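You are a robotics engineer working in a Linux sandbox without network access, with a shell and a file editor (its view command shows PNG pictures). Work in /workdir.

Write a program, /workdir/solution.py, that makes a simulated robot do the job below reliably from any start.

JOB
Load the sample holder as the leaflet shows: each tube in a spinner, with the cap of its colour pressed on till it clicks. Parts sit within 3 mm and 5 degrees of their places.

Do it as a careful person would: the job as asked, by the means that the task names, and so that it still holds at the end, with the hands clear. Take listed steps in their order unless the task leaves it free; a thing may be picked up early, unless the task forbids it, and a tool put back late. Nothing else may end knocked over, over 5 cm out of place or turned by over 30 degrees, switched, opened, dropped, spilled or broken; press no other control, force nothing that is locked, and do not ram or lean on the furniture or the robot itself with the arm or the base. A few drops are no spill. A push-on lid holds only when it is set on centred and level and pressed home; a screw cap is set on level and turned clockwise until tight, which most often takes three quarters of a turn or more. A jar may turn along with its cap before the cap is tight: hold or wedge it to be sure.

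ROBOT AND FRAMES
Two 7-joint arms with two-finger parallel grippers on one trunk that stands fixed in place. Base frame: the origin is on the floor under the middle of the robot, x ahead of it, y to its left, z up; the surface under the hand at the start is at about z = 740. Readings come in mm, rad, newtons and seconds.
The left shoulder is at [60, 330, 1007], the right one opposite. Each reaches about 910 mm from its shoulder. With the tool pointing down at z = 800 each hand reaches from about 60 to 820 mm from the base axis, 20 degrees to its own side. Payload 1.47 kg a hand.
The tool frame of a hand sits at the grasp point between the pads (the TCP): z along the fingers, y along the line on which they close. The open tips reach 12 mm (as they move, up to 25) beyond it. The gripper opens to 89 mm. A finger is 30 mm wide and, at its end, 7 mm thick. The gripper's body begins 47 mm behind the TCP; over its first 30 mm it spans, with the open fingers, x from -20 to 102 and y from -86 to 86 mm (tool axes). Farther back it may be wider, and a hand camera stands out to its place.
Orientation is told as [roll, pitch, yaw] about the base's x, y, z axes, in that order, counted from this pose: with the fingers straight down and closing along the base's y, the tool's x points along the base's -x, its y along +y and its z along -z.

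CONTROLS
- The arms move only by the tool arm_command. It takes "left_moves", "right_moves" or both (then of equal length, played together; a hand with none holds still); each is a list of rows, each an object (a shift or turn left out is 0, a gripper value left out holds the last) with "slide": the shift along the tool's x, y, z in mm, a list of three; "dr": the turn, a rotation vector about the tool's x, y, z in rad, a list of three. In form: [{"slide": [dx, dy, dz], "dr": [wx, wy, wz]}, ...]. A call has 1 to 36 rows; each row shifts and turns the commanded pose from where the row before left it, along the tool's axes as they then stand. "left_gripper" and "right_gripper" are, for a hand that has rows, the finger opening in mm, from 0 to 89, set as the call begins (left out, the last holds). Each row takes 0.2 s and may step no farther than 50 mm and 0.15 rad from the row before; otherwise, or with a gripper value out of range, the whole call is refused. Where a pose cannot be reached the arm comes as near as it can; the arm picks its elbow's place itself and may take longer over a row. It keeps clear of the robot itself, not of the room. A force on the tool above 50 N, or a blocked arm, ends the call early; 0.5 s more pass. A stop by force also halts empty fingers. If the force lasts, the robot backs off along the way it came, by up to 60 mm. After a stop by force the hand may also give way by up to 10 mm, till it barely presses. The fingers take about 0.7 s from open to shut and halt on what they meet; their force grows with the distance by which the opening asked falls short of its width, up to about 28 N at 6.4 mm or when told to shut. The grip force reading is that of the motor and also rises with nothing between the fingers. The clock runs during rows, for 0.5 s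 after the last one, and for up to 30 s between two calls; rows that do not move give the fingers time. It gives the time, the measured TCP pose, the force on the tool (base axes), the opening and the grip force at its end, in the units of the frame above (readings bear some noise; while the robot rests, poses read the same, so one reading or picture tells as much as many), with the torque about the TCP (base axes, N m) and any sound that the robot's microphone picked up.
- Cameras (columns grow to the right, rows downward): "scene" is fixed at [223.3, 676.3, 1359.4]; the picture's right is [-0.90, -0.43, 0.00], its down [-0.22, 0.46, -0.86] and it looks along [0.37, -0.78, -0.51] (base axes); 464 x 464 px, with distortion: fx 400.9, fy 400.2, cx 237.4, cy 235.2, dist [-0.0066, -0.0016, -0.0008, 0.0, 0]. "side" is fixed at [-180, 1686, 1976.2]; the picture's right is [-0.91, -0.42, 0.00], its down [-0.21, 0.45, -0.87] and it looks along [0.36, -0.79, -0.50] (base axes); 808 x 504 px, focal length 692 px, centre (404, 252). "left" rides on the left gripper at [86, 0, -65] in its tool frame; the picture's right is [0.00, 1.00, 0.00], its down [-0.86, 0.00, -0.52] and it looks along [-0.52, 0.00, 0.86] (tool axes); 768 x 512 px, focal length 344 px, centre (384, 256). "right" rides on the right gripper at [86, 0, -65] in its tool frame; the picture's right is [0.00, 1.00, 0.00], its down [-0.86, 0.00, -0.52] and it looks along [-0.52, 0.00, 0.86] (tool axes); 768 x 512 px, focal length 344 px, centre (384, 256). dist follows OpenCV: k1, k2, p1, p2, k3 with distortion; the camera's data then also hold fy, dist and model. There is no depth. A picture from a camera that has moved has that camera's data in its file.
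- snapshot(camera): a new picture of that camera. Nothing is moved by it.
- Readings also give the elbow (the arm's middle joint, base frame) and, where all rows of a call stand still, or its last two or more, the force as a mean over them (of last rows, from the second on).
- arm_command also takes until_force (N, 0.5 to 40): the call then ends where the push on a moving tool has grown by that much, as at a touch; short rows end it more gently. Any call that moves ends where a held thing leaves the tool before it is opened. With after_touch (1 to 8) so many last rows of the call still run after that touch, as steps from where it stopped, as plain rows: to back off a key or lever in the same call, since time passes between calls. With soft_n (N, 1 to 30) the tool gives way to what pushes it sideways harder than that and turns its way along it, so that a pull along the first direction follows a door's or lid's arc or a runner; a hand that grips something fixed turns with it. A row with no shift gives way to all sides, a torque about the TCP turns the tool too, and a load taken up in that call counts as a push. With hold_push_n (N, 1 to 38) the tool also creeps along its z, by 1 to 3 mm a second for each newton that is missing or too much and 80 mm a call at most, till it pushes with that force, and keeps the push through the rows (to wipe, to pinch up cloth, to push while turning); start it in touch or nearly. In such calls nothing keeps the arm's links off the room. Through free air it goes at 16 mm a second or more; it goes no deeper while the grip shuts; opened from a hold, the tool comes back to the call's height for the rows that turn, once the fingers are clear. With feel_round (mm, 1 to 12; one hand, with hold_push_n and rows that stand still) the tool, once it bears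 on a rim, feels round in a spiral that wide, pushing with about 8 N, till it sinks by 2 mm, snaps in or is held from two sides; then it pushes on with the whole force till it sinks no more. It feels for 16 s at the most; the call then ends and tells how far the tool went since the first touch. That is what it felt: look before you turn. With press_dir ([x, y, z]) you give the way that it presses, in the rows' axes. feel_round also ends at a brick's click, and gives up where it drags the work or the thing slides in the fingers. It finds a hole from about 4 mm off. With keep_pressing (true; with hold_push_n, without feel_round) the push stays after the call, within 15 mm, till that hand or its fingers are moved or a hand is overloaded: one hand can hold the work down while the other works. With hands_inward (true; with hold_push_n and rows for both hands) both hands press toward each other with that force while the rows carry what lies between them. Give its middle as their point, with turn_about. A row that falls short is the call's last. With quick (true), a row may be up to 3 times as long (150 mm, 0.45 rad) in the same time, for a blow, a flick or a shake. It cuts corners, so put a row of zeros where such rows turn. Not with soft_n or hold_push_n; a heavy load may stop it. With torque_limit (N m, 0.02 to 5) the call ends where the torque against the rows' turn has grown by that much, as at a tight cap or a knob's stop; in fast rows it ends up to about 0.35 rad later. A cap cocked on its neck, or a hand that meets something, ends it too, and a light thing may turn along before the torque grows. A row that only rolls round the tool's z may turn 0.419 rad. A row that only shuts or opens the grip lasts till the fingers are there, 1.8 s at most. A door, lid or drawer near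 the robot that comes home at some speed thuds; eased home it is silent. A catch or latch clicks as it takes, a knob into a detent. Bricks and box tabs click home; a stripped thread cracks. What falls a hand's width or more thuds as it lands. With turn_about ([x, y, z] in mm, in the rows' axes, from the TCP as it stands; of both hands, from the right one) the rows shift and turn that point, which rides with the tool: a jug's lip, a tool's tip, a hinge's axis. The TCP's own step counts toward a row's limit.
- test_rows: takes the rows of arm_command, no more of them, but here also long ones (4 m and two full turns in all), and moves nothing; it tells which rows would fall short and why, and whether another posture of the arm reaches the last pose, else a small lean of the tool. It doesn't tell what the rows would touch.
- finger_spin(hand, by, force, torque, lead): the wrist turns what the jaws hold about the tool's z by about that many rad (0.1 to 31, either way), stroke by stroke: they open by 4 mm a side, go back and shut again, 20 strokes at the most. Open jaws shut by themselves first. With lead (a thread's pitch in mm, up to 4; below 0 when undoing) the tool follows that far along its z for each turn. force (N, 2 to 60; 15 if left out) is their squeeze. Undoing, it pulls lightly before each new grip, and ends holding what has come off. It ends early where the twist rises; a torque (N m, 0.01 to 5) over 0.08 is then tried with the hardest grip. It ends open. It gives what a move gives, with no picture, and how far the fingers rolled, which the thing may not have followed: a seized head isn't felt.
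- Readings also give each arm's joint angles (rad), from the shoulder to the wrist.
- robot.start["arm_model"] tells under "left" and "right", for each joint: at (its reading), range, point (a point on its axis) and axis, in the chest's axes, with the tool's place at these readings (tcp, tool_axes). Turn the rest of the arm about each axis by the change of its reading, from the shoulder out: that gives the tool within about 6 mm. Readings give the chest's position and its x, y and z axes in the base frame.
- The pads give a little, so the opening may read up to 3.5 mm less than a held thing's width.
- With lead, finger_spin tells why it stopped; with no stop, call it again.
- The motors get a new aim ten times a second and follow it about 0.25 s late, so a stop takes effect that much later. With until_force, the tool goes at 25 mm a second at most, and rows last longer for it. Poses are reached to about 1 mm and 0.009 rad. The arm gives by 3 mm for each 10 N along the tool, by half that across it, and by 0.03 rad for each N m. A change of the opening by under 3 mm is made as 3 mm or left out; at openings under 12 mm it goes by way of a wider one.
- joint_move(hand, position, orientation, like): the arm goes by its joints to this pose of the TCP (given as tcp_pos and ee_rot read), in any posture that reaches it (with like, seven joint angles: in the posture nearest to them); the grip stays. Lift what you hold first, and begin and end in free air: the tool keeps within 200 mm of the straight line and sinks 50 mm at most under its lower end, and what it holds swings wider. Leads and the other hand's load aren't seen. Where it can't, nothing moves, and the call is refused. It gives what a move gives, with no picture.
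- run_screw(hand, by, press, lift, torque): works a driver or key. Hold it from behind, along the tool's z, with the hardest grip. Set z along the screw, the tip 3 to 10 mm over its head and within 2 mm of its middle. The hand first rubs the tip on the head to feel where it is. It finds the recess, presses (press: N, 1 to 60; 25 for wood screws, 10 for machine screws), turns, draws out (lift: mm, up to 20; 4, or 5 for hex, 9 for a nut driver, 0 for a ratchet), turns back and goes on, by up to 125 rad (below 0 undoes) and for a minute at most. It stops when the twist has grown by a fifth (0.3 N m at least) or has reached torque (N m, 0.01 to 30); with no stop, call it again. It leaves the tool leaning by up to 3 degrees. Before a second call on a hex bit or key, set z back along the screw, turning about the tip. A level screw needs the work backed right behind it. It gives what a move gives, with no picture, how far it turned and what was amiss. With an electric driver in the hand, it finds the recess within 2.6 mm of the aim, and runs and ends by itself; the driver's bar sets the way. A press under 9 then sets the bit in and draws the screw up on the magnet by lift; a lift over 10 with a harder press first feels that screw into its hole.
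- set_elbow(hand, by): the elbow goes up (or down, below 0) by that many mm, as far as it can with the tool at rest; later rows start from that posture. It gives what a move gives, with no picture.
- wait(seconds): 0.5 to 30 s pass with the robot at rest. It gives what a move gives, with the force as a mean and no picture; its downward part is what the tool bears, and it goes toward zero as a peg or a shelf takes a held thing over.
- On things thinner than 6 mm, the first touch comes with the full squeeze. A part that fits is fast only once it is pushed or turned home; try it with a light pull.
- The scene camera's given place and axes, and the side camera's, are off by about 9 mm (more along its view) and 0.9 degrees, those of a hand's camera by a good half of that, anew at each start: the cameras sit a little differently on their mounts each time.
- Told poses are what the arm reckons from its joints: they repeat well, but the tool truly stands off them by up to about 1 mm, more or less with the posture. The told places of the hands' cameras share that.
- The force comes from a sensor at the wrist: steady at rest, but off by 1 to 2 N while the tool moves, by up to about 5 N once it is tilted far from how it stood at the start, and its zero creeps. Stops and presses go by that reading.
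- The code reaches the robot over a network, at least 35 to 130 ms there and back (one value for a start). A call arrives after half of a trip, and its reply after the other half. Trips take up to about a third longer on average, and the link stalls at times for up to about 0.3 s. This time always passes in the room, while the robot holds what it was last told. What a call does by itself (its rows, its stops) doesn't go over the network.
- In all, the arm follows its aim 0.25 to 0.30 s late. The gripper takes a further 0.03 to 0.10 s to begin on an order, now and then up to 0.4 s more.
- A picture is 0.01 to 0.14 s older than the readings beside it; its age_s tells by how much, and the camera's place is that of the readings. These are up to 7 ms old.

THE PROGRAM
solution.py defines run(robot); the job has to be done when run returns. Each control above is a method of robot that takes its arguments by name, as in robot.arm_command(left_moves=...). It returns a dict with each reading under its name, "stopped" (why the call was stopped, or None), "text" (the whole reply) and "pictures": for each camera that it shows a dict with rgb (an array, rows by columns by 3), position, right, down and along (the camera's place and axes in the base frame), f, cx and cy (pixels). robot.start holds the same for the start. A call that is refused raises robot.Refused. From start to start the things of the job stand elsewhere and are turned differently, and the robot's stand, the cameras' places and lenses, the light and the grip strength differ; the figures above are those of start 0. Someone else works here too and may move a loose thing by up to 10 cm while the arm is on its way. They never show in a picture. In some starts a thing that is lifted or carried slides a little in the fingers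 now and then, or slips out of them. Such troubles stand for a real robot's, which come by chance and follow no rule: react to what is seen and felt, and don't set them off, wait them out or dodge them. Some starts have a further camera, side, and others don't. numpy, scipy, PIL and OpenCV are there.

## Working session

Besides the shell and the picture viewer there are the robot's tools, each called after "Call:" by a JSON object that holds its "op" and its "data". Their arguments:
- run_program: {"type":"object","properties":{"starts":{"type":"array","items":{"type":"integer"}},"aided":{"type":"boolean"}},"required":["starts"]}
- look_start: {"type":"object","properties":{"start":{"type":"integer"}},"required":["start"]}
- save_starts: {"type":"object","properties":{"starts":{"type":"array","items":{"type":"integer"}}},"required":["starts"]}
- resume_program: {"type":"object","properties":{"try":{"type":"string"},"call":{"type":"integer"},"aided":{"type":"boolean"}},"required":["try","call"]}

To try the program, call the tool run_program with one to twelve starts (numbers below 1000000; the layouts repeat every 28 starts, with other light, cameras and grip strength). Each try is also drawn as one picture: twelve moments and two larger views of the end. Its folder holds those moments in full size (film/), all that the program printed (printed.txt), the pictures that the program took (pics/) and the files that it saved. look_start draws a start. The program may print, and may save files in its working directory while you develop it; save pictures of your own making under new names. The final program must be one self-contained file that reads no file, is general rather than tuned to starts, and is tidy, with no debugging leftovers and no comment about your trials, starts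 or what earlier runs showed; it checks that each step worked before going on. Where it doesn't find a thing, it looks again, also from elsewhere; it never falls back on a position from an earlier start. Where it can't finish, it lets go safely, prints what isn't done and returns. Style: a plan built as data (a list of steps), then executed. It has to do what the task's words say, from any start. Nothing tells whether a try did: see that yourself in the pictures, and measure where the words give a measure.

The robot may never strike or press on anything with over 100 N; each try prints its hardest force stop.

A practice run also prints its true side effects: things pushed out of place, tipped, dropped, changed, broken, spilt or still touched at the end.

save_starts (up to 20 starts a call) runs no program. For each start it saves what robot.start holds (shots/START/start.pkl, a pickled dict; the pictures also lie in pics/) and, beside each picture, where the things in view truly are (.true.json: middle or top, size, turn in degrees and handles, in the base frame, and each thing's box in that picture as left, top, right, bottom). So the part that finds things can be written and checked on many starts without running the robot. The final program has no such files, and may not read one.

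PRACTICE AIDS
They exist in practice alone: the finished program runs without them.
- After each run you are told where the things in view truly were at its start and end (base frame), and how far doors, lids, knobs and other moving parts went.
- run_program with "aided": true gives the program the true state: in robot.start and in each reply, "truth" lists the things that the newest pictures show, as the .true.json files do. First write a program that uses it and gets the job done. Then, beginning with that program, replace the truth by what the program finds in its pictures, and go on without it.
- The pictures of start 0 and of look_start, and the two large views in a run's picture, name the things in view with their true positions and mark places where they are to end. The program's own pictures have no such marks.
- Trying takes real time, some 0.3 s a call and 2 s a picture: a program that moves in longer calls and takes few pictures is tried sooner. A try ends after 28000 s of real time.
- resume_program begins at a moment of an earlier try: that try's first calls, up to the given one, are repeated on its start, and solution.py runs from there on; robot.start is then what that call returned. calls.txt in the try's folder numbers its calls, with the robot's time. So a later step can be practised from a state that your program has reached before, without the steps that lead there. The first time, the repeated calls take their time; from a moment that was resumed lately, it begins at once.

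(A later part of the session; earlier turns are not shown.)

```bash
cd /workdir && cat src/20*.py src/22*.py src/24*.py
```

```text
# Pictures, and fitting parts to them

# Logarithms of red / green and blue / green, with the room's grey at zero.
HUES = {"tan": (0.18, -0.32), "yellow": (0.22, -1.2), "orange": (0.65, -1.1),
        "red": (1.1, -0.1), "green": (-0.73, -0.6), "blue": (-0.42, 0.62)}
# Mixes of red, green and blue that are zero on anything grey and high on the colour.
CONTRASTS = {"tan": (0.7, 0.3, -1.0), "yellow": (0.6, 0.4, -1.0), "red": (1.0, -0.5, -0.5),
             "green": (-0.6, 1.0, -0.4), "blue": (-0.6, -0.4, 1.0)}
SHADED_RIM = 0.3        # pixels by which shading draws the border of a colour inward


class Picture:
    """A picture of a hand camera, with the corrections for that camera's mount and colour cast."""

    def __init__(self, shot, hand, tcp, tool, gap):
        self.hand, self.tcp, self.tool, self.gap = hand, tcp, tool, gap
        self.rgb = np.asarray(shot["rgb"])[..., :3]
        self.focal = float(shot["f"])
        self.centre = np.array([shot["cx"], shot["cy"]], float) - 0.5
        self.told_eye = np.array(shot["position"], float)
        self.told_axes = Rotation.from_matrix(np.column_stack([shot["right"], shot["down"], shot["along"]])).as_matrix()
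        self.correct(np.zeros(6), np.ones(3))

    def correct(self, mount, gains):
        """Applies the mount's shift and turn (in the camera's axes) and the gains of the three colours."""
        self.eye = self.told_eye + self.told_axes @ mount[:3]
        self.axes = self.told_axes @ turn(mount[3:])
        self.gains = gains
        self.layers = {}

    def project(self, points):
        local = (points - self.eye) @ self.axes
        return self.centre + self.focal * local[..., :2] / np.maximum(local[..., 2:], 1e-3)

    def layer(self, name):
        """One value a pixel: "light", "clear" of the hand, "is <colour>", or the contrast of a colour."""
        if name not in self.layers:
            if name == "light":
                image = self.rgb.mean(2, dtype=np.float32)
            elif name == "clear":
                image = self.clear_of_hand()
            elif name == "hue":
                image = self.hues()
            elif name.startswith("is "):
                image = self.layer("hue") == list(HUES).index(name[3:])
            else:
                image = self.rgb @ (self.gains * CONTRASTS[name]).astype(np.float32)
                self.layers = {other: kept for other, kept in self.layers.items() if other not in CONTRASTS}
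            self.layers[name] = image
        return self.layers[name]

    def clear_of_hand(self):
        """One for each pixel that the fingers do not cover."""
        mask = np.ones(self.rgb.shape[:2], np.uint8)
        spheres = finger_spheres(self.gap)
        centres = self.tcp + spheres[:, :3] @ self.tool.T
        margins = np.where(np.abs(spheres[:, 1]) > self.gap / 2 + 5, 3.0, 0.8)
        sizes = self.focal * (spheres[:, 3] + margins) / ((centres - self.eye) @ self.axes[:, 2])
        for pixel, size in zip(self.project(centres), sizes):
            if 0 < size < 400:
                cv2.circle(mask, (round(pixel[0]), round(pixel[1])), round(size), 0, -1)
        return mask

    def hues(self):
        """Index into HUES of each pixel's colour, or -1 for a grey one."""
        smooth = cv2.GaussianBlur(self.rgb.astype(np.float32), (0, 0), 0.8)
        red, green, blue = np.moveaxis(np.log(smooth * self.gains + 6), 2, 0)
        chroma = np.stack([red - green, blue - green], -1)
        strength = np.linalg.norm(chroma, axis=-1)
        hue = (chroma @ unit(list(HUES.values())).T).argmax(-1)
        warm = hue < 3
        hue[warm] = np.where(strength < 0.58, 0, np.where(chroma[..., 0] < 0.36 * strength, 1, 2))[warm]
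        return np.where(strength > np.where(warm, 0.24, 0.33), hue, -1).astype(np.int8)

    def sample(self, name, points):
        """The layer's value at each point in space; zero outside the picture."""
        pixels = self.project(points)
        return map_coordinates(self.layer(name), [pixels[..., 1], pixels[..., 0]], np.float32, order=1)

    def sees(self, points, screens=()):
        """Which points are in the picture, hidden neither by the fingers nor by one of the solids."""
        seen = self.sample("clear", points) > 0.99
        for solid in screens:
            seen &= solid.entry(self.eye, points) > 1
        return seen

    def across(self, points, tangents, outward):
        """The normals of an edge as this camera sees it."""
        normals = unit(np.cross(self.eye - points, tangents))
        return normals * np.sign((normals * outward).sum(1, keepdims=True))

    def edge_offsets(self, name, points, normals, reach, sign=1):
        """How far along each normal the layer falls most steeply, and by how much a pixel."""
        scale = np.linalg.norm(points - self.eye, axis=1) / self.focal
        span = np.ceil(reach / np.median(scale)) + 3
        steps = np.arange(-span, span + 0.1, 0.5)
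        probes = points[:, None] + (scale[:, None] * steps)[..., None] * normals[:, None]
        slope = -2 * sign * gaussian_filter1d(self.sample(name, probes), 1.6, axis=1, order=1, mode="nearest")
        best = (slope * (1 - 0.5 * (steps / span) ** 2))[:, 3:-3].argmax(1) + 3
        before, peak, after = (slope[np.arange(len(points)), best + k] for k in (-1, 0, 1))
        nudge = np.clip(0.5 * (after - before) / np.maximum(2 * peak - before - after, 1e-6), -1, 1)
        pixels = self.project(probes[:, [0, -1]])
        inside = ((pixels > 0) & (pixels < np.array(self.rgb.shape[1::-1]) - 1)).all((1, 2))
        return (steps[best] + 0.5 * nudge) * scale, peak * inside


def robust_step(rates, offsets, weights, scale, pull, spread):
    """Least squares that discounts offsets far beyond the scale, drawn toward pull within spread."""
    step = np.zeros(rates.shape[1])
    for width in scale * np.array([4, 2, 1, 1, 1]):
        weighted = rates.T * weights / (1 + ((offsets - rates @ step) / width) ** 2)
        step = np.linalg.solve(weighted @ rates + np.diag(spread ** -2.0), weighted @ offsets + pull / spread ** 2)
    return step


def motion_rates(points, normals, pivot, axes=np.eye(3)):
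    """How a shift and a turn about the pivot, in the given axes, move each point along its normal."""
    return np.hstack([normals @ axes, np.cross(points - pivot, normals) @ axes])


def fit_part(part, pictures, spread, screens=(), axes=np.eye(3), pivot=None, reach=5.0):
    """Moves the part onto its colour's edges. Returns it and the share of its outline that lies on them.

    spread tells how far it may be off: three shifts and three turns (degrees) in the given axes.
    """
    spread = np.concatenate([spread[:3], np.radians(spread[3:])])
    pivot = part.middle if pivot is None else pivot
    total, match = np.zeros(6), 0.0
    for width in (reach, 0.6 * reach, 1.5, 1.0):
        rates, offsets, found = [], [], []
        for picture in pictures:
            points, normals = part.outline(picture.eye)
            seen = picture.sees(points - 1.5 * normals, screens)
            if seen.sum() < 6:
                continue
            points, normals = points[seen], normals[seen]
            offset, slope = picture.edge_offsets(part.colour, points, normals, width)
            rates.append(motion_rates(points, normals, pivot, axes))
            offsets.append(offset + SHADED_RIM * np.linalg.norm(points - picture.eye, axis=1) / picture.focal)
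            found.append(slope > max(1.5, 0.2 * np.percentile(slope, 80)))
        if not rates:
            return part, 0.0
        rates, offsets, found = np.vstack(rates), np.concatenate(offsets), np.concatenate(found)
        step = robust_step(rates, offsets, 2.0 * found, max(0.4, width / 4), -total, spread)
        total += step
        part = part.moved(axes @ step[:3], turn(axes @ step[3:]), pivot)
        pivot = pivot + axes @ step[:3]
        match = np.mean(found * np.exp(-0.5 * ((offsets - rates @ step) / 0.7) ** 2))
    return part, match


def colour_votes(colour, points, pictures, screens=()):
    """For each point, how many pictures show the colour there, and how many see the point at all."""
    votes, views = np.zeros((2,) + points.shape[:-1])
    for picture in pictures:
        seen = picture.sees(points, screens)
        votes += seen * picture.sample("is " + colour, points)
        views += seen
    return votes, views


def colour_share(part, pictures, screens=()):
    """The share of the part's visible inside at which the pictures show its colour."""
    votes, views = colour_votes(part.colour, part.core(), pictures, screens)
    return votes.sum() / max(views.sum(), 1)


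# Calibrating the hand cameras

ROUNDED_TIP = 0.9       # by which a finger looks shorter than it is


def table_grid(height, step, low=(300, -520), high=(940, 420)):
    x, y = np.meshgrid(np.arange(low[0], high[0], step), np.arange(low[1], high[1], step), indexing="ij")
    return np.stack([x, y, np.broadcast_to(height, x.shape)], -1).astype(float)


def ring_row(picture, table):
    """The middles of the holder's four rings, from slot 1 on, if this picture shows them all."""
    step = 1.5
    grid = table_grid(table + RING_HEIGHT, step)
    light = np.log(picture.sample("light", grid) + 10)
    radius = step * np.hypot(*np.mgrid[-14:15, -14:15])
    hole, ring, around = (cv2.filter2D(light, -1, zone / zone.sum())
                          for zone in (radius < 6, abs(radius - 11.5) < 2, abs(radius - 18.5) < 2))
    score = (ring - np.maximum(hole, around)) * picture.sees(grid)
    peaks = (score == cv2.dilate(score, np.ones((21, 21)))) & (score > 0.25)
    spots = grid[peaks][np.argsort(-score[peaks])[:7]]
    for row in itertools.combinations(spots[np.argsort(-spots[:, 1])], 4):
        gaps = np.diff(row, axis=0)
        if np.abs(gaps - gaps.mean(0)).max() < 4 and 42 < np.linalg.norm(gaps.mean(0)) < 62:
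            return np.array(row)
    return None


def ring_marks(picture, holder, reach):
    """Points on the rings' outer edges, their normals, the offsets seen, and which were seen."""
    angles = np.tile(np.linspace(0, 2 * np.pi, 16, endpoint=False), 4)
    spokes = np.column_stack([np.cos(angles), np.sin(angles), 0 * angles])
    points = holder.at([(0, y, RING_HEIGHT) for y in np.repeat(ROW, 16)]) + RING_RADIUS * spokes
    normals = picture.across(points, np.cross(UP, spokes), spokes)
    offsets, slopes = picture.edge_offsets("light", points, normals, reach)
    return points, normals, offsets, (slopes > 6) & picture.sees(points + 3 * normals)


def finger_marks(picture, reach):
    """The same for the far edges and the ends of the two finger pads."""
    tip, rows = finger_tip(picture.gap), []
    for y in (-picture.gap / 2, picture.gap / 2):
        rows += [(-15, y, tip - back, 0, 0, 1, -1, 0, 0) for back in np.linspace(7, 33, 10)]
        rows += [(x, y, tip - ROUNDED_TIP, 1, 0, 0, 0, 0, 1) for x in np.linspace(-9, 9, 10)]
    points, tangents, outward = (columns @ picture.tool.T for columns in np.hsplit(np.array(rows), 3))
    points += picture.tcp
    normals = picture.across(points, tangents, outward)
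    offsets, slopes = picture.edge_offsets("light", points, normals, reach, sign=-1)
    dark_inside = picture.sample("light", points + (offsets[:, None] - 1.5) * normals) < 55
    return points, normals, offsets, (slopes > 5) & dark_inside


def calibrate(pictures, table):
    """Finds the holder and, from its rings and the fingers' edges, how each hand camera is mounted."""
    rows = {picture: row for picture in pictures if (row := ring_row(picture, table)) is not None}
    if len(rows) < 2:
        raise Setback("the holder's rings are not in view")
    row = np.median(list(rows.values()), axis=0)
    along = row[0] - row[3]
    holder = Fixture(row.mean(0) - RING_HEIGHT * UP, level_frame(np.arctan2(-along[0], along[1])))
    mounts = np.zeros((2, 6))
    spread = np.array(2 * [6, 6, 6, 0.015, 0.015, 0.015] + [50, 50, 50, 1])
    aims = {picture: (row - picture.eye) @ picture.axes for picture, row in rows.items()}
    for reach in (14, 8, 4, 2.5, 1.5, 1.5):
        rates, offsets, weights = [], [], []
        for picture in pictures:
            marks = [(*finger_marks(picture, reach), 0.3, False)]
            if reach < 5:
                marks.append((*ring_marks(picture, holder, reach), 0.25, True))
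            elif picture in aims:
                points = np.tile(holder.at([(0, y, RING_HEIGHT) for y in ROW]), (2, 1))
                sights = np.tile(aims[picture] @ picture.axes.T, (2, 1))
                normals = unit(np.cross(sights, np.repeat(picture.axes.T[:2], 4, 0)))
                marks.append((points, normals, ((picture.eye - points) * normals).sum(1), np.ones(8), 1.0, True))
            for points, normals, offset, seen, weight, on_holder in marks:
                block = np.zeros((len(points), 16))
                first = 6 * HANDS.index(picture.hand)
                block[:, first:first + 6] = -motion_rates(points, normals, picture.eye, picture.axes)
                block[:, 12:] = on_holder * motion_rates(points, normals, holder.origin)[:, [0, 1, 2, 5]]
                rates.append(block)
                offsets.append(offset)
                weights.append(weight * seen)
        pull = np.concatenate([-mounts.ravel(), [0, 0, table - holder.origin[2], 0]])
        spread[14] = 0.15 if reach < 3 and abs(pull[14]) < 5 else 50
        step = robust_step(np.vstack(rates), np.concatenate(offsets), np.concatenate(weights), reach / 3, pull, spread)
        mounts += step[:12].reshape(2, 6)
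        holder = Fixture(holder.origin + step[12:15], level_frame(step[15]) @ holder.axes)
        for picture in pictures:
            picture.correct(mounts[HANDS.index(picture.hand)], picture.gains)
    return dict(zip(HANDS, mounts)), holder


def colour_gains(pictures):
    """Gains that make the room, which fills most of these pictures, a neutral grey."""
    pixels = np.vstack([picture.rgb[::4, ::4].reshape(-1, 3) for picture in pictures]) + 1.0
    pixels = pixels[pixels[:, 1] > 50]
    return 1 / np.median(pixels / pixels[:, 1:2], axis=0)


# Finding the things on the table

LIQUID_MIDDLE = 43.5    # over a tube's foot
UNSEEN_SHADE = 0.85     # between that of a cap's open end and that of its closed end


def light_map(pictures, grid):
    """Brightness of a plane as most pictures show it; the table is about one."""
    layers = np.ma.array([picture.sample("light", grid) / np.median(picture.layer("light")) for picture in pictures],
                         mask=[~picture.sees(grid) for picture in pictures])
    return np.ma.median(layers, axis=0).filled(1.0)


def match_outline(pictures, table, height, pattern, yaws):
    """The place and turn at which a pattern of bright (+1) and dark (-1) zones fits best, or None."""
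    grid = table_grid(table + height, 2)
    bright = np.clip((light_map(pictures, grid) - 1.05) / 0.3, 0, 1).astype(np.float32)
    offsets = 2.0 * np.moveaxis(np.mgrid[-118:119, -118:119], 0, -1)

    def best_place(yaw):
        zones = pattern(*np.moveaxis(offsets @ level_frame(yaw)[:2, :2], -1, 0))
        score = cv2.filter2D(bright, -1, zones / zones[zones > 0].sum(), borderType=cv2.BORDER_REPLICATE)
        return score.max(), yaw, tuple(grid.reshape(-1, 3)[score.argmax()])

    _, rough, _ = max(map(best_place, np.radians(yaws)))
    score, yaw, place = max(map(best_place, rough + np.radians(np.arange(-2, 2.1, 0.5))))
    return Fixture(np.array(place) - height * UP, level_frame(yaw)) if score > 0.45 else None


def find_plate(pictures, table, half):
    """A white plate; its y runs along the sockets, and those of the board lie on its +x side."""
    def border(x, y):
        outside = np.maximum(np.abs(x) - half[0], np.abs(y) - half[1])
        return np.clip(-outside / 2, -1, 1) * (np.abs(outside) < 7)

    plate = match_outline(pictures, table, PLATE_HEIGHT, border, np.arange(0, 180, 4))
    if plate is None:
        return None
    sides = np.repeat([(1, 0, 0), (0, 1, 0), (-1, 0, 0), (0, -1, 0)], 12, 0)
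    rim = (sides + np.cross(UP, sides) * np.tile(np.linspace(-0.9, 0.9, 12), 4)[:, None]) * (*half, 0)
    for reach in (5.0, 2.5):
        points, outward = plate.at(rim + PLATE_HEIGHT * UP), sides @ plate.axes.T
        marks = []
        for picture in pictures:
            normals = picture.across(points, np.cross(UP, outward), outward)
            offsets, slopes = picture.edge_offsets("light", points, normals, reach)
            sharp = picture.sees(points) & (slopes > 5) & ((unit(picture.eye - points) * outward).sum(1) < 0.05)
            marks.append((motion_rates(points, normals, plate.origin)[:, [0, 1, 5]], offsets, 1.0 * sharp))
        x, y, yaw = robust_step(*map(np.concatenate, zip(*marks)), 1.0, np.zeros(3), np.array([3, 3, 0.03]))
        plate = Fixture(plate.origin + [x, y, 0], level_frame(yaw) @ plate.axes)
    bores = plate.at([[(x, y, 34) for y in ROW] for x in (-SOCKET_OFFSET, SOCKET_OFFSET)])
    if np.diff(light_map(pictures, bores).mean(1))[0] > 0:
        plate.axes = plate.axes @ level_frame(np.pi)
    return plate


def find_leaflet(pictures, table):
    """The leaflet, by the middle of its foot; its x points away from the reader."""
    def foot(x, y):
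        beyond = np.abs(y) - LEAFLET_WIDTH / 2
        ends = (x > 0) & (x < 8) & (beyond > 0) & (beyond < 20)
        return np.clip(x / 2, -1, 1) * (np.abs(x) < 8) * (beyond < 0) - ends

    return match_outline(pictures, table, 1.0, foot, np.arange(-45, 46, 3))


def read_leaflet(pictures, leaflet):
    """The colours for slots 1 to 4: the row of dots on the dark holder that is drawn from above."""
    across, up = np.meshgrid(np.arange(LEAFLET_WIDTH / 2, -LEAFLET_WIDTH / 2, -1), np.arange(LEAFLET_LENGTH))
    sheet = leaflet.at(np.stack([up * np.sin(LEAFLET_LEAN), across, up * np.cos(LEAFLET_LEAN)], -1))
    rim = (abs(np.hypot(*np.mgrid[-14:15, -14:15]) - 11) < 2).astype(float)
    readings = []
    for picture in pictures:
        dark = picture.sees(sheet) & (picture.sample("light", sheet) < 0.8 * np.median(picture.layer("light")))
        framed = cv2.filter2D(dark.astype(float), -1, rim / rim.sum()) > 0.8
        dots = [cv2.GaussianBlur(picture.sample("is " + colour, sheet), (0, 0), 2) * framed for colour in COLOURS]
        rows, columns = np.transpose([np.unravel_index(dot.argmax(), dot.shape) for dot in dots])
        gaps = np.diff(np.sort(columns))
        if min(dot.max() for dot in dots) > 0.2 and np.ptp(rows) < 8 and np.ptp(gaps) < 6 and gaps.min() > 12:
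            readings.append(tuple(COLOURS[i] for i in np.argsort(columns)))
    return max(readings, key=readings.count, default=None)


def find_wall(pictures, table):
    """The y of the shadowed seam in which a wall meets the table on the right, or None."""
    grid = table_grid(table, 2, (380, -760), (760, -400))
    profile = gaussian_filter1d(np.median(light_map(pictures, grid), axis=0), 1.5)
    depth = np.minimum(profile[:-30], profile[30:]) - profile[15:-15]
    return grid[0, 15 + depth.argmax(), 1] if depth.max() > 0.04 else None


def end_shades(cap, pictures, screens):
    """How strong the colour is in the middle of the foot end and of the top end, against the cap's rim."""
    shades = []
    for end, outward in ((cap.foot, -cap.axis), (cap.at(cap.length), cap.axis)):
        ratios, weights = [], []
        for picture in pictures:
            facing = unit(picture.eye - end) @ outward
            if facing > 0.4 and picture.sees((end + 0.5 * outward)[None], screens)[0]:
                border, normals = cap.outline(picture.eye)
                rim = max(np.percentile(picture.sample(cap.colour, border - 1.8 * normals), 75), 1)
                ratios.append(np.clip(picture.sample(cap.colour, end[None])[0] / rim, 0, 1.4))
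                weights.append(rim * (facing / np.linalg.norm(picture.eye - end)) ** 2)
        shades.append(np.average(ratios, weights=weights) if ratios else UNSEEN_SHADE)
    return shades


def right_way_up(cap, pictures, screens):
    """The cap with its foot at the end that looks darker, which is the open one."""
    foot, top = end_shades(cap, pictures, screens)
    return cap if top >= foot else cap.flipped()


def toppled(upright):
    """The ways in which a spinner or cap may have fallen over with its colour at the same place."""
    headings = np.radians(np.arange(0, 360, 15) if upright.kind == "spinner" else np.arange(0, 180, 30))
    mark = upright.at(upright.radius)
    poses = [replace(upright, foot=mark - MARK_HEIGHT[upright.kind] * axis, axis=axis)
             for axis in level_frame(headings[:, None])[..., 0]]
    return poses + [upright.flipped()] if upright.kind == "spinner" else poses


def likeliest(poses, pictures, screens, count):
    """Those of the poses at which most pictures show their colour."""
    if not poses:
        return []
    votes, views = colour_votes(poses[0].colour, np.array([pose.core() for pose in poses]), pictures, screens)
    shares = (votes / np.maximum(views, 1)).mean(1)
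    return [poses[index] for index in np.argsort(-shares)[:count] if shares[index] > 0.45]


def settle(part, pictures, screens, reach=5.0):
    """Fits a part that rests on something, so that its height and lean are nearly known."""
    lying = abs(part.axis[2]) < 0.7
    lean = 0.6 if part.kind == "tube" and not lying else 1.0
    return fit_part(part, pictures, [6, 6, 0.25, lean, lean, 20 if lying else 1], screens, reach=reach)


def distinct(fits, pictures, screens, least=0.17):
    """The fitted parts that the pictures bear out and that do not overlap a better one, best first."""
    scored = [(match * colour_share(part, pictures, screens), part) for part, match in fits]
    parts = []
    for score, part in sorted(scored, key=lambda entry: -entry[0]):
        if score > least and all(solid.distance(part.core()).min() > 0 for other in parts for solid in other.solids()):
            parts.append(part)
    return parts


def find_resting(kind, colour, pictures, scene):
    """All spinners, or caps of this colour, that stand or lie on something level."""
    screens, guesses = scene.solids(), []
    for floor, standing in itertools.product(scene.floors(), (True, False)):
        grid = floor + (MARK_HEIGHT[kind] if standing else BODIES[kind][-1][0]) * UP
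        likely = colour_votes(colour, grid, pictures)[0] > 1.5
        votes, views = colour_votes(colour, grid[likely], pictures, screens)
        hull = np.zeros(likely.shape)
        hull[likely] = (votes > 1.5) & (votes > 0.6 * views)
        hull = cv2.GaussianBlur(hull, (0, 0), 3.5 if kind == "spinner" else 2.5)
        peaks = (hull == cv2.dilate(hull, np.ones((7, 7)))) & (hull > 0.3)
        for seed in floor[peaks][np.argsort(-hull[peaks])[:10]]:
            upright = Part(kind, colour, seed, UP)
            if not standing:
                guesses += likeliest(toppled(upright), pictures, screens, 6 if kind == "cap" else 3)
            elif colour_share(upright, pictures, screens) > 0.45:
                guesses.append(upright)
    parts = distinct([settle(guess, pictures, screens) for guess in guesses], pictures, screens)
    return [right_way_up(part, pictures, screens) for part in parts] if kind == "cap" else parts


def streaks(picture, colour):
    """For each large patch of the colour: the eye, the sight line to its middle, and the normal across it."""
    _, labels, stats, _ = cv2.connectedComponentsWithStats(picture.layer("is " + colour).astype(np.uint8))
    areas = stats[1:, cv2.CC_STAT_AREA]
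    for label in 1 + np.argsort(-areas)[:min(8, (areas > 25).sum())]:
        pixels = np.argwhere(labels == label)[:, ::-1] - picture.centre
        sights = unit(np.column_stack([pixels, np.full(len(pixels), picture.focal)])) @ picture.axes.T
        yield picture.eye, unit(sights.mean(0)), np.linalg.eigh(sights.T @ sights)[1][:, 0]


def find_tube(colour, pictures, scene):
    """The tube in one of the rack's sockets or else, from two views of its band or liquid, in any other pose."""
    screens = scene.solids()
    sockets = scene.rack.at([(0, y, PLATE_HEIGHT) for y in ROW]) if scene.rack else []
    fits = [settle(Part("tube", colour, socket, UP), pictures, screens) for socket in sockets]
    if racked := distinct(fits, pictures, screens, 0.3):
        return racked
    poses = []
    patches = [patch for picture in pictures for patch in streaks(picture, colour)]
    for (eye, sight, normal), (other_eye, other_sight, other_normal) in itertools.combinations(patches, 2):
        sights, axis = np.column_stack([sight, -other_sight]), np.cross(normal, other_normal)
        depths = np.linalg.lstsq(sights, other_eye - eye, rcond=None)[0]
        point, miss = eye + depths[0] * sight, np.linalg.norm(eye + sights @ depths - other_eye)
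        if (depths.min() > 80 and miss < 6 and np.linalg.norm(axis) > 0.3 and point[1] < NEXT_STATION - 30
                and scene.sheet().distance(point) > 12):
            poses += [Part("tube", colour, point - mark * way, way)
                      for way in unit([axis, -axis]) for mark in (LIQUID_MIDDLE, MARK_HEIGHT["tube"])]
    guesses = likeliest(poses, pictures, screens, 16)
    fits += [fit_part(guess, pictures, [6, 6, 6, 4, 4, 4], screens) for guess in guesses]
    return distinct(fits, pictures, screens)
```

```bash
cd /workdir && cat src/26*.py src/28*.py src/30*.py src/50*.py
```

```text
# The scene

@dataclass
class Scene:
    """What is known of the work place."""

    table: float
    holder: Fixture
    leaflet: Fixture = None
    board: Fixture = None
    rack: Fixture = None
    wall: float = None
    order: tuple = None
    loose: list = field(default_factory=list)
    loaded: dict = field(default_factory=dict)      # (kind, slot) -> part

    def platforms(self):
        """The low plates on which a part may stand."""
        plates = ((self.holder, (40, 120)), (self.board, BOARD_HALF), (self.rack, RACK_HALF))
        return [plate.box([-x, -y, 0], [x, y, PLATE_HEIGHT]) for plate, (x, y) in plates if plate]

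    def sheet(self):
        """The leaning leaflet and the space behind it."""
        leaning = Fixture(self.leaflet.origin, self.leaflet.axes @ turn([0, LEAFLET_LEAN, 0]))
        return leaning.box([0, -LEAFLET_WIDTH / 2, 0], [150, LEAFLET_WIDTH / 2, LEAFLET_LENGTH])

    def fixtures(self):
        """The holder, the plates with their sockets and pegs, and the leaflet."""
        holder = self.holder
        solids = self.platforms() + [holder.box([-25, -115, 65], [23, 115, RING_HEIGHT - 1])]
        solids += [holder.box([-20, y - 5, 0], [20, y + 5, 66]) for y in (-110, 110)]
        if self.board:
            solids += [self.board.post(SOCKET_OFFSET, y, 13, 34) for y in ROW]
            solids += [self.board.post(-SOCKET_OFFSET, y, 3, 17) for y in ROW]
        if self.rack:
            solids += [self.rack.post(0, y, 8.5, 52) for y in ROW]
        return solids + [self.sheet()] if self.leaflet else solids

    def solids(self, without=()):
        """The fixtures and the parts."""
        parts = list(self.loaded.values()) + self.loose
        return self.fixtures() + [solid for part in parts if part not in without for solid in part.solids()]

    def floors(self):
        """Grids of the points on which a loose part may rest: the table with its plates, and the holder's top."""
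        low = table_grid(self.table, 2, (230, -560), (930, NEXT_STATION))
        for plate in self.platforms():
            low[..., 2][plate.distance(low + UP) < 0] = self.table + PLATE_HEIGHT
        return low, self.holder.at(table_grid(RING_HEIGHT - 1, 2, (-30, -120), (30, 120)))

    def empty_slots(self, kind):
        return [slot for slot in SLOTS if (kind, slot) not in self.loaded]

    def slot_for(self, part):
        return self.empty_slots("spinner")[0] if part.kind == "spinner" else self.order.index(part.colour)

    def home(self, kind, slot):
        """The part as it should sit in the end."""
        colour = "tan" if kind == "spinner" else self.order[slot]
        return Part(kind, colour, self.holder.at([0, ROW[slot], HOME_HEIGHT[kind]]), UP)


# Watching parts in the hand and in the holder

def pad_frame(part, picture):
    """Axes ahead, across the jaws and up, and the point at which the pads hold the part."""
    across = picture.tool[:, 1]
    ahead = unit(np.cross(across, UP))
    pads = picture.tcp + (finger_tip(picture.gap) - 12) * picture.tool[:, 2]
    return (np.column_stack([ahead, across, np.cross(ahead, across)]),
            part.at(np.clip((pads - part.foot) @ part.axis, 0, part.length)))


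def gripped_part(part, picture, screens):
    """Fits a part that has just been gripped and still rests where it was."""
    axes, pivot = pad_frame(part, picture)
    centring = -((pivot - picture.tcp) @ axes[:, 1]) * axes[:, 1]
    swivel = 0.2 if abs(part.axis[2]) > 0.7 else 3
    skew = part.axis @ axes[:, 1]
    if part.tilt < 3 and part.kind != "tube":
        part = replace(part, axis=UP)
    elif abs(skew) < 0.5:
        part = part.moved(0, turn(skew * unit(np.cross(axes[:, 1], part.axis))), pivot)
    spread = [2, 0.15, 0.2, 0.2, 0.15, swivel]
    return fit_part(part.moved(centring), [picture], spread, screens, axes, pivot + centring, reach=3)


def held_part(part, picture):
    """Fits a carried part, which may have slid or swung in the plane of the pads."""
    axes, pivot = pad_frame(part, picture)
    firm, match = fit_part(part, [picture], [0.2, 0.15, 0.2, 0.2, 0.1, 0.1], (), axes, pivot, reach=3)
    swings = (0,) if part.kind == "cap" else (0, -3, 3, -7, 7, -13, 13)     # a cap's outline does not tell its lean
    guesses = [part.moved(-slide * UP, turn(np.radians(swing) * axes[:, 1]), pivot)
               for slide in (0, 4, 8, 13) for swing in swings]
    spread = [1, 0.15, 3, 0.2, 2 if len(swings) > 1 else 0.1, 0.1]
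    slid = max((fit_part(guess, [picture], spread, (), axes, pivot) for guess in guesses), key=lambda fit: fit[1])
    return slid if slid[1] > match + 0.1 else (firm, match)


def seated_part(scene, kind, slot, pictures):
    """The part in this slot, however far it has gone down and however it leans, or None."""
    home, screens = scene.home(kind, slot), scene.solids()
    pivot, spread = scene.holder.at([0, ROW[slot], RING_HEIGHT]), [0.7, 0.7, 4, 2, 2, 1]
    if kind == "cap":
        tube = scene.loaded["tube", slot]
        screens = scene.solids(without=[tube])
        home = replace(home, foot=tube.at(HOME_HEIGHT["cap"] - HOME_HEIGHT["tube"]), axis=tube.axis)
        pivot, spread = home.middle, [1.5, 1.5, 4, 1, 1, 1]
    rises = np.arange(0, MOUTH_HEIGHT[kind] - HOME_HEIGHT[kind], 3)
    raised = max((home.moved(rise * UP) for rise in rises), key=lambda part: colour_share(part, pictures, screens))
    fits = [fit_part(guess, pictures, spread, screens, pivot=pivot) for guess in (home, raised)]
    part, match = max(fits, key=lambda fit: fit[1])
    return part if match > 0.25 and colour_share(part, pictures, screens) > 0.25 else None


def ring_middle(picture, holder, slot, screens):
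    """The middle of this slot's ring as one close picture shows it."""
    for reach in (3.0, 1.5):
        points, normals, offsets, seen = ring_marks(picture, holder, reach)
        weights = (seen & picture.sees(points, screens)) * np.where(np.arange(len(points)) // 16 == slot, 2.0, 0.3)
        shift = robust_step(normals[:, :2], offsets, weights, 0.4, np.zeros(2), np.full(2, 1.5))
        holder = replace(holder, origin=holder.origin + np.append(shift, 0))
    return holder.at([0, ROW[slot], RING_HEIGHT])


def has_gone(part, picture, screens):
    """Whether the picture has a good view of the part's place and does not show it there."""
    votes, views = colour_votes(part.colour, part.core(), [picture], screens)
    return views.mean() > 0.7 and votes.sum() < 0.1 * views.sum()


def read_parts(scene, pictures):
    """Fills the scene with the parts that sit in the holder and those that lie about."""
    scene.loaded, scene.loose = {}, []
    for slot, kind in itertools.product(SLOTS, KINDS):
        if kind == "spinner" or (KINDS[KINDS.index(kind) - 1], slot) in scene.loaded:
            if part := seated_part(scene, kind, slot, pictures):
                scene.loaded[kind, slot] = part
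    for kind in ("tube", "spinner", "cap"):       # the taller ones first, since they hide the others
        for colour, count in Counter(scene.home(kind, slot).colour for slot in scene.empty_slots(kind)).items():
            find = find_tube if kind == "tube" else partial(find_resting, kind)
            scene.loose += find(colour, pictures, scene)[:count]


# Kinematics

class Kinematics:
    """One arm's forward and inverse kinematics, for many postures at once."""

    TWISTS = (0.0, -0.35, 0.35, -0.8, 0.8)
    LEAST_BEND = 0.72

    def __init__(self, start, hand):
        model = start["arm_model"][hand]
        chest = np.array(start["chest axes"], float).T
        origin = np.array(start["chest position"], float)
        self.rest = np.array(model["at"], float)
        self.limits = np.array(model["range"], float)
        self.points = np.array(model["point"], float) @ chest.T + origin
        self.axes = unit(np.array(model["axis"], float) @ chest.T)
        self.tcp = chest @ np.array(model["tcp"], float) + origin
        self.tool = Rotation.from_matrix(chest @ np.array(model["tool_axes"], float).T).as_matrix()
        self.shoulder = self.points[1]

    def forward(self, postures):
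        """TCP, tool axes, joint points and joint axes of each posture."""
        postures = np.atleast_2d(postures)
        rot = np.tile(np.eye(3), (len(postures), 1, 1))
        shift = np.zeros((len(postures), 3))
        points, axes = [], []
        for point, axis, change in zip(self.points, self.axes, (postures - self.rest).T):
            points.append(rot @ point + shift)
            axes.append(rot @ axis)
            rot = rot @ turn(change[:, None] * axis)
            shift = points[-1] - rot @ point
        return rot @ self.tcp + shift, rot @ self.tool, np.stack(points, 1), np.stack(axes, 1)

    def follow(self, postures, pos, rot, keep_twist=False, rounds=8):
        """The postures that the least joint motion leads to, and whether each reaches its pose."""
        postures = np.array(np.atleast_2d(postures), float)
        for _ in range(rounds):
            tcp, tool, points, axes = self.forward(postures)
            error = np.hstack([(pos - tcp) / 300, turn_between(tool, rot)])
            rates = np.concatenate([np.cross(axes, tcp[:, None] - points) / 300, axes], 2)
            if keep_twist:
                rates[:, 2] = 0
            normal = np.swapaxes(rates, 1, 2) @ rates + 3e-4 * np.eye(6)
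            step = (rates @ np.linalg.solve(normal, error[..., None]))[..., 0]
            postures += step / np.maximum(1, np.abs(step).max(1, keepdims=True) / 0.4)
        return postures, np.linalg.norm(error, axis=1) < 3e-3

    def solve(self, pos, rot):
        """Postures [pose, twist, joint] for the poses, and which of them are usable."""
        pos, rot = np.atleast_2d(pos), np.reshape(rot, (-1, 3, 3))
        count = len(self.TWISTS)
        pos, rot = np.repeat(pos, count, 0), np.repeat(rot, count, 0)
        seeds = np.tile([0.0, 0.4, 0.0, 1.7, 0.0, 0.9, 0.0], (len(pos), 1))
        seeds[:, 2] = np.tile(self.TWISTS, len(pos) // count)
        reach = pos - 220 * rot[:, :, 2] - self.shoulder
        seeds[:, 0] = np.arctan2(reach[:, 1], reach[:, 0]) * self.axes[0, 2] - 0.6 * seeds[:, 2]
        _, tool, _, axes = self.forward(seeds)
        offset = Rotation.from_matrix(rot @ np.swapaxes(tool, 1, 2)).as_quat()
        seeds[:, 6] = 2 * np.arctan2((offset[:, :3] * axes[:, 6]).sum(1), offset[:, 3])
        postures, reached = self.follow(seeds, pos, rot, keep_twist=True, rounds=18)
        postures[:, 6] = (postures[:, 6] + np.pi) % (2 * np.pi) - np.pi
        return postures.reshape(-1, count, 7), (reached & self.usable(postures)).reshape(-1, count)

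    def tucked(self, pos, rot):
        """The posture for this pose in which a drawn-back elbow leans toward the trunk, away from the walls."""
        return self.solve(pos, rot)[0][0, self.TWISTS.index(0.35)]

    def usable(self, postures, spare=0.1):
        """Within the joint ranges, neither stretched out nor with the wrist folded over."""
        inside = (postures > self.limits[:, 0] + spare) & (postures < self.limits[:, 1] - spare)
        return (inside.all(-1) & (postures[..., 3] > self.LEAST_BEND) & (postures[..., 3] < 2.85)
                & (postures[..., 5] > 0.15) & (np.abs(postures[..., 4]) < 1.9))

    @staticmethod
    def strain(postures):
        """How awkward a posture is; zero for an easy one."""
        q = np.moveaxis(postures, -1, 0)
        return (0.6 * np.abs(q[2]) + 4 * np.maximum(0, 1.1 - q[3]) + 4 * np.maximum(0, 0.55 - q[5])
                + 0.3 * np.abs(q[4]) + 4 * np.maximum(0, np.abs(q[6]) - 2.7))


# Moving an arm

class Arm:
    """One arm with its gripper and its camera."""

    STRIDE = np.array([0.9, 0.9, 0.9, 0.9, 0.9, 0.9, 2.0])      # the most that one joint move turns each joint

    def __init__(self, robot, hand, planner):
        self.robot, self.hand, self.planner = robot, hand, planner
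        self.mount, self.gains = np.zeros(6), np.ones(3)
        self.held = None            # the part between the fingers, in the tool frame
        self.origin = None          # the carry that would put it back
        self.way_out = None         # where the hand goes first when it has to leave
        self.snaps = 0
        self.note(robot.start)

    def note(self, reply):
        """Takes this arm's readings from a reply."""
        self.pos = np.array(reply[f"{self.hand}_tcp_pos"], float)
        self.rot = Rotation.from_euler("xyz", reply[f"{self.hand}_ee_rot"]).as_matrix() @ TOOL_DOWN
        self.posture = np.array(reply[f"{self.hand}_joint angles"], float)
        self.gap = reply[f"{self.hand}_finger_gap"]
        self.force = np.array(reply[f"{self.hand}_ft_force"], float)
        self.snaps += any(sound in str(reply.get("heard")) for sound in ("snap", "click"))

    @property
    def carried(self):
        """The held part in the base frame."""
        return self.held.moved(self.pos, self.rot)

    def call(self, control, **arguments):
        """Runs a control and notices a lost part. Returns why the call was stopped, if it was."""
        try:
            reply = control(**arguments)
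        except self.robot.Refused as refusal:
            raise Refusal(f"a move of the {self.hand} arm was refused: {refusal}") from refusal
        self.note(reply)
        if self.held and self.gap < 2 * BODIES[self.held.kind][0][0] - 4:
            lost, self.held = self.held, None
            raise Setback(f"the {lost} slipped out of the fingers")
        return reply["stopped"]

    def play(self, rows, **options):
        return self.call(self.robot.arm_command, **{f"{self.hand}_moves": rows}, **options)

    def rows(self, shift, step, rotvec=np.zeros(3)):
        """Rows for a straight, even shift and turn, both given in base axes."""
        count = int(np.clip(np.ceil(max(np.linalg.norm(shift) / step, np.linalg.norm(rotvec) / 0.1)), 1, 36))
        axes = [turn(rotvec * k / count) @ self.rot for k in range(count)]
        return [{"slide": (shift @ rot / count).tolist(), "dr": (rotvec @ rot / count).tolist()} for rot in axes]

    def move(self, shift, rotvec=np.zeros(3)):
        """A straight move through free air."""
        if stopped := self.play(self.rows(shift, 20, rotvec)):
            raise Setback(stopped)

    def feel(self, shift, force, step=4.0):
        """A straight move that ends at a touch. Returns whether there was one."""
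        return bool(self.play(self.rows(shift, step), until_force=force))

    def search_hole(self, force):
        """Presses down and circles until what is held sinks into its hole."""
        self.play(15 * [{}], hold_push_n=force, feel_round=3, press_dir=(-UP @ self.rot).tolist())

    def set_gap(self, gap):
        self.play(5 * [{}], **{f"{self.hand}_gripper": float(gap)})

    def swing(self, pos, rot, posture):
        """A move by the joints to the pose, in the given posture."""
        angles = Rotation.from_matrix(rot @ TOOL_DOWN).as_euler("xyz")
        if stopped := self.call(self.robot.joint_move, hand=self.hand, position=np.asarray(pos, float).tolist(),
                                orientation=angles.tolist(), like=posture.tolist()):
            raise Setback(stopped)

    def trace(self, posture):
        """Takes the tool by rows along the path on which the joints would move evenly to the posture."""
        pos, rot, _, _ = self.planner.kinematics[self.hand].forward(np.linspace(self.posture, posture, 30))
        rows = [{"slide": (shift @ axes).tolist(), "dr": (rotvec @ axes).tolist()}
                for shift, rotvec, axes in zip(np.diff(pos, axis=0), turn_between(rot[:-1], rot[1:]), rot)]
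        if stopped := self.play(rows):
            raise Setback(stopped)

    def travel(self, stop, scene):
        """Goes round what the scene holds to the pose that hovers over the stop."""
        if np.abs(stop.posture - self.posture).max() < 0.03:
            return
        solids = scene.solids() + self.planner.surroundings(scene, self.hand)
        corners = self.planner.route(self.hand, self.posture, stop.posture, hand_spheres(self.gap, self.held), solids)
        if not corners:
            raise Setback(f"there is no clear path for the {self.hand} arm")
        postures = np.vstack([np.linspace(a, b, int(np.abs((b - a) / self.STRIDE).max()) + 2)[1:]
                              for a, b in itertools.pairwise(corners)])
        positions, rots, _, _ = self.planner.kinematics[self.hand].forward(postures)
        positions[-1], rots[-1] = stop.pos + stop.lift, stop.rot
        for pos, rot, posture in zip(positions, rots, postures):
            try:
                self.swing(pos, rot, posture)
            except Refusal:
                self.trace(posture)
                self.move(pos - self.pos, turn_between(self.rot, rot))

    def steer(self, foot):
        """Brings the held part's foot to this point, making up for the play in the joints."""
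        self.move(foot - self.carried.foot)
        for _ in range(3):
            error = foot - self.carried.foot
            if np.hypot(*error[:2]) < 0.35:
                break
            self.move(0.7 * error * [1, 1, 0])

    def let_go(self, gap):
        self.held = None
        self.set_gap(gap)
        self.back_out()

    def back_out(self):
        if self.way_out is not None:
            target, self.way_out = self.way_out, None
            self.move(target - self.pos)

    def look(self):
        shot = self.robot.snapshot(camera=self.hand)["pictures"][self.hand]
        picture = Picture(shot, self.hand, self.pos, self.rot, self.gap)
        picture.correct(self.mount, self.gains)
        return picture
```

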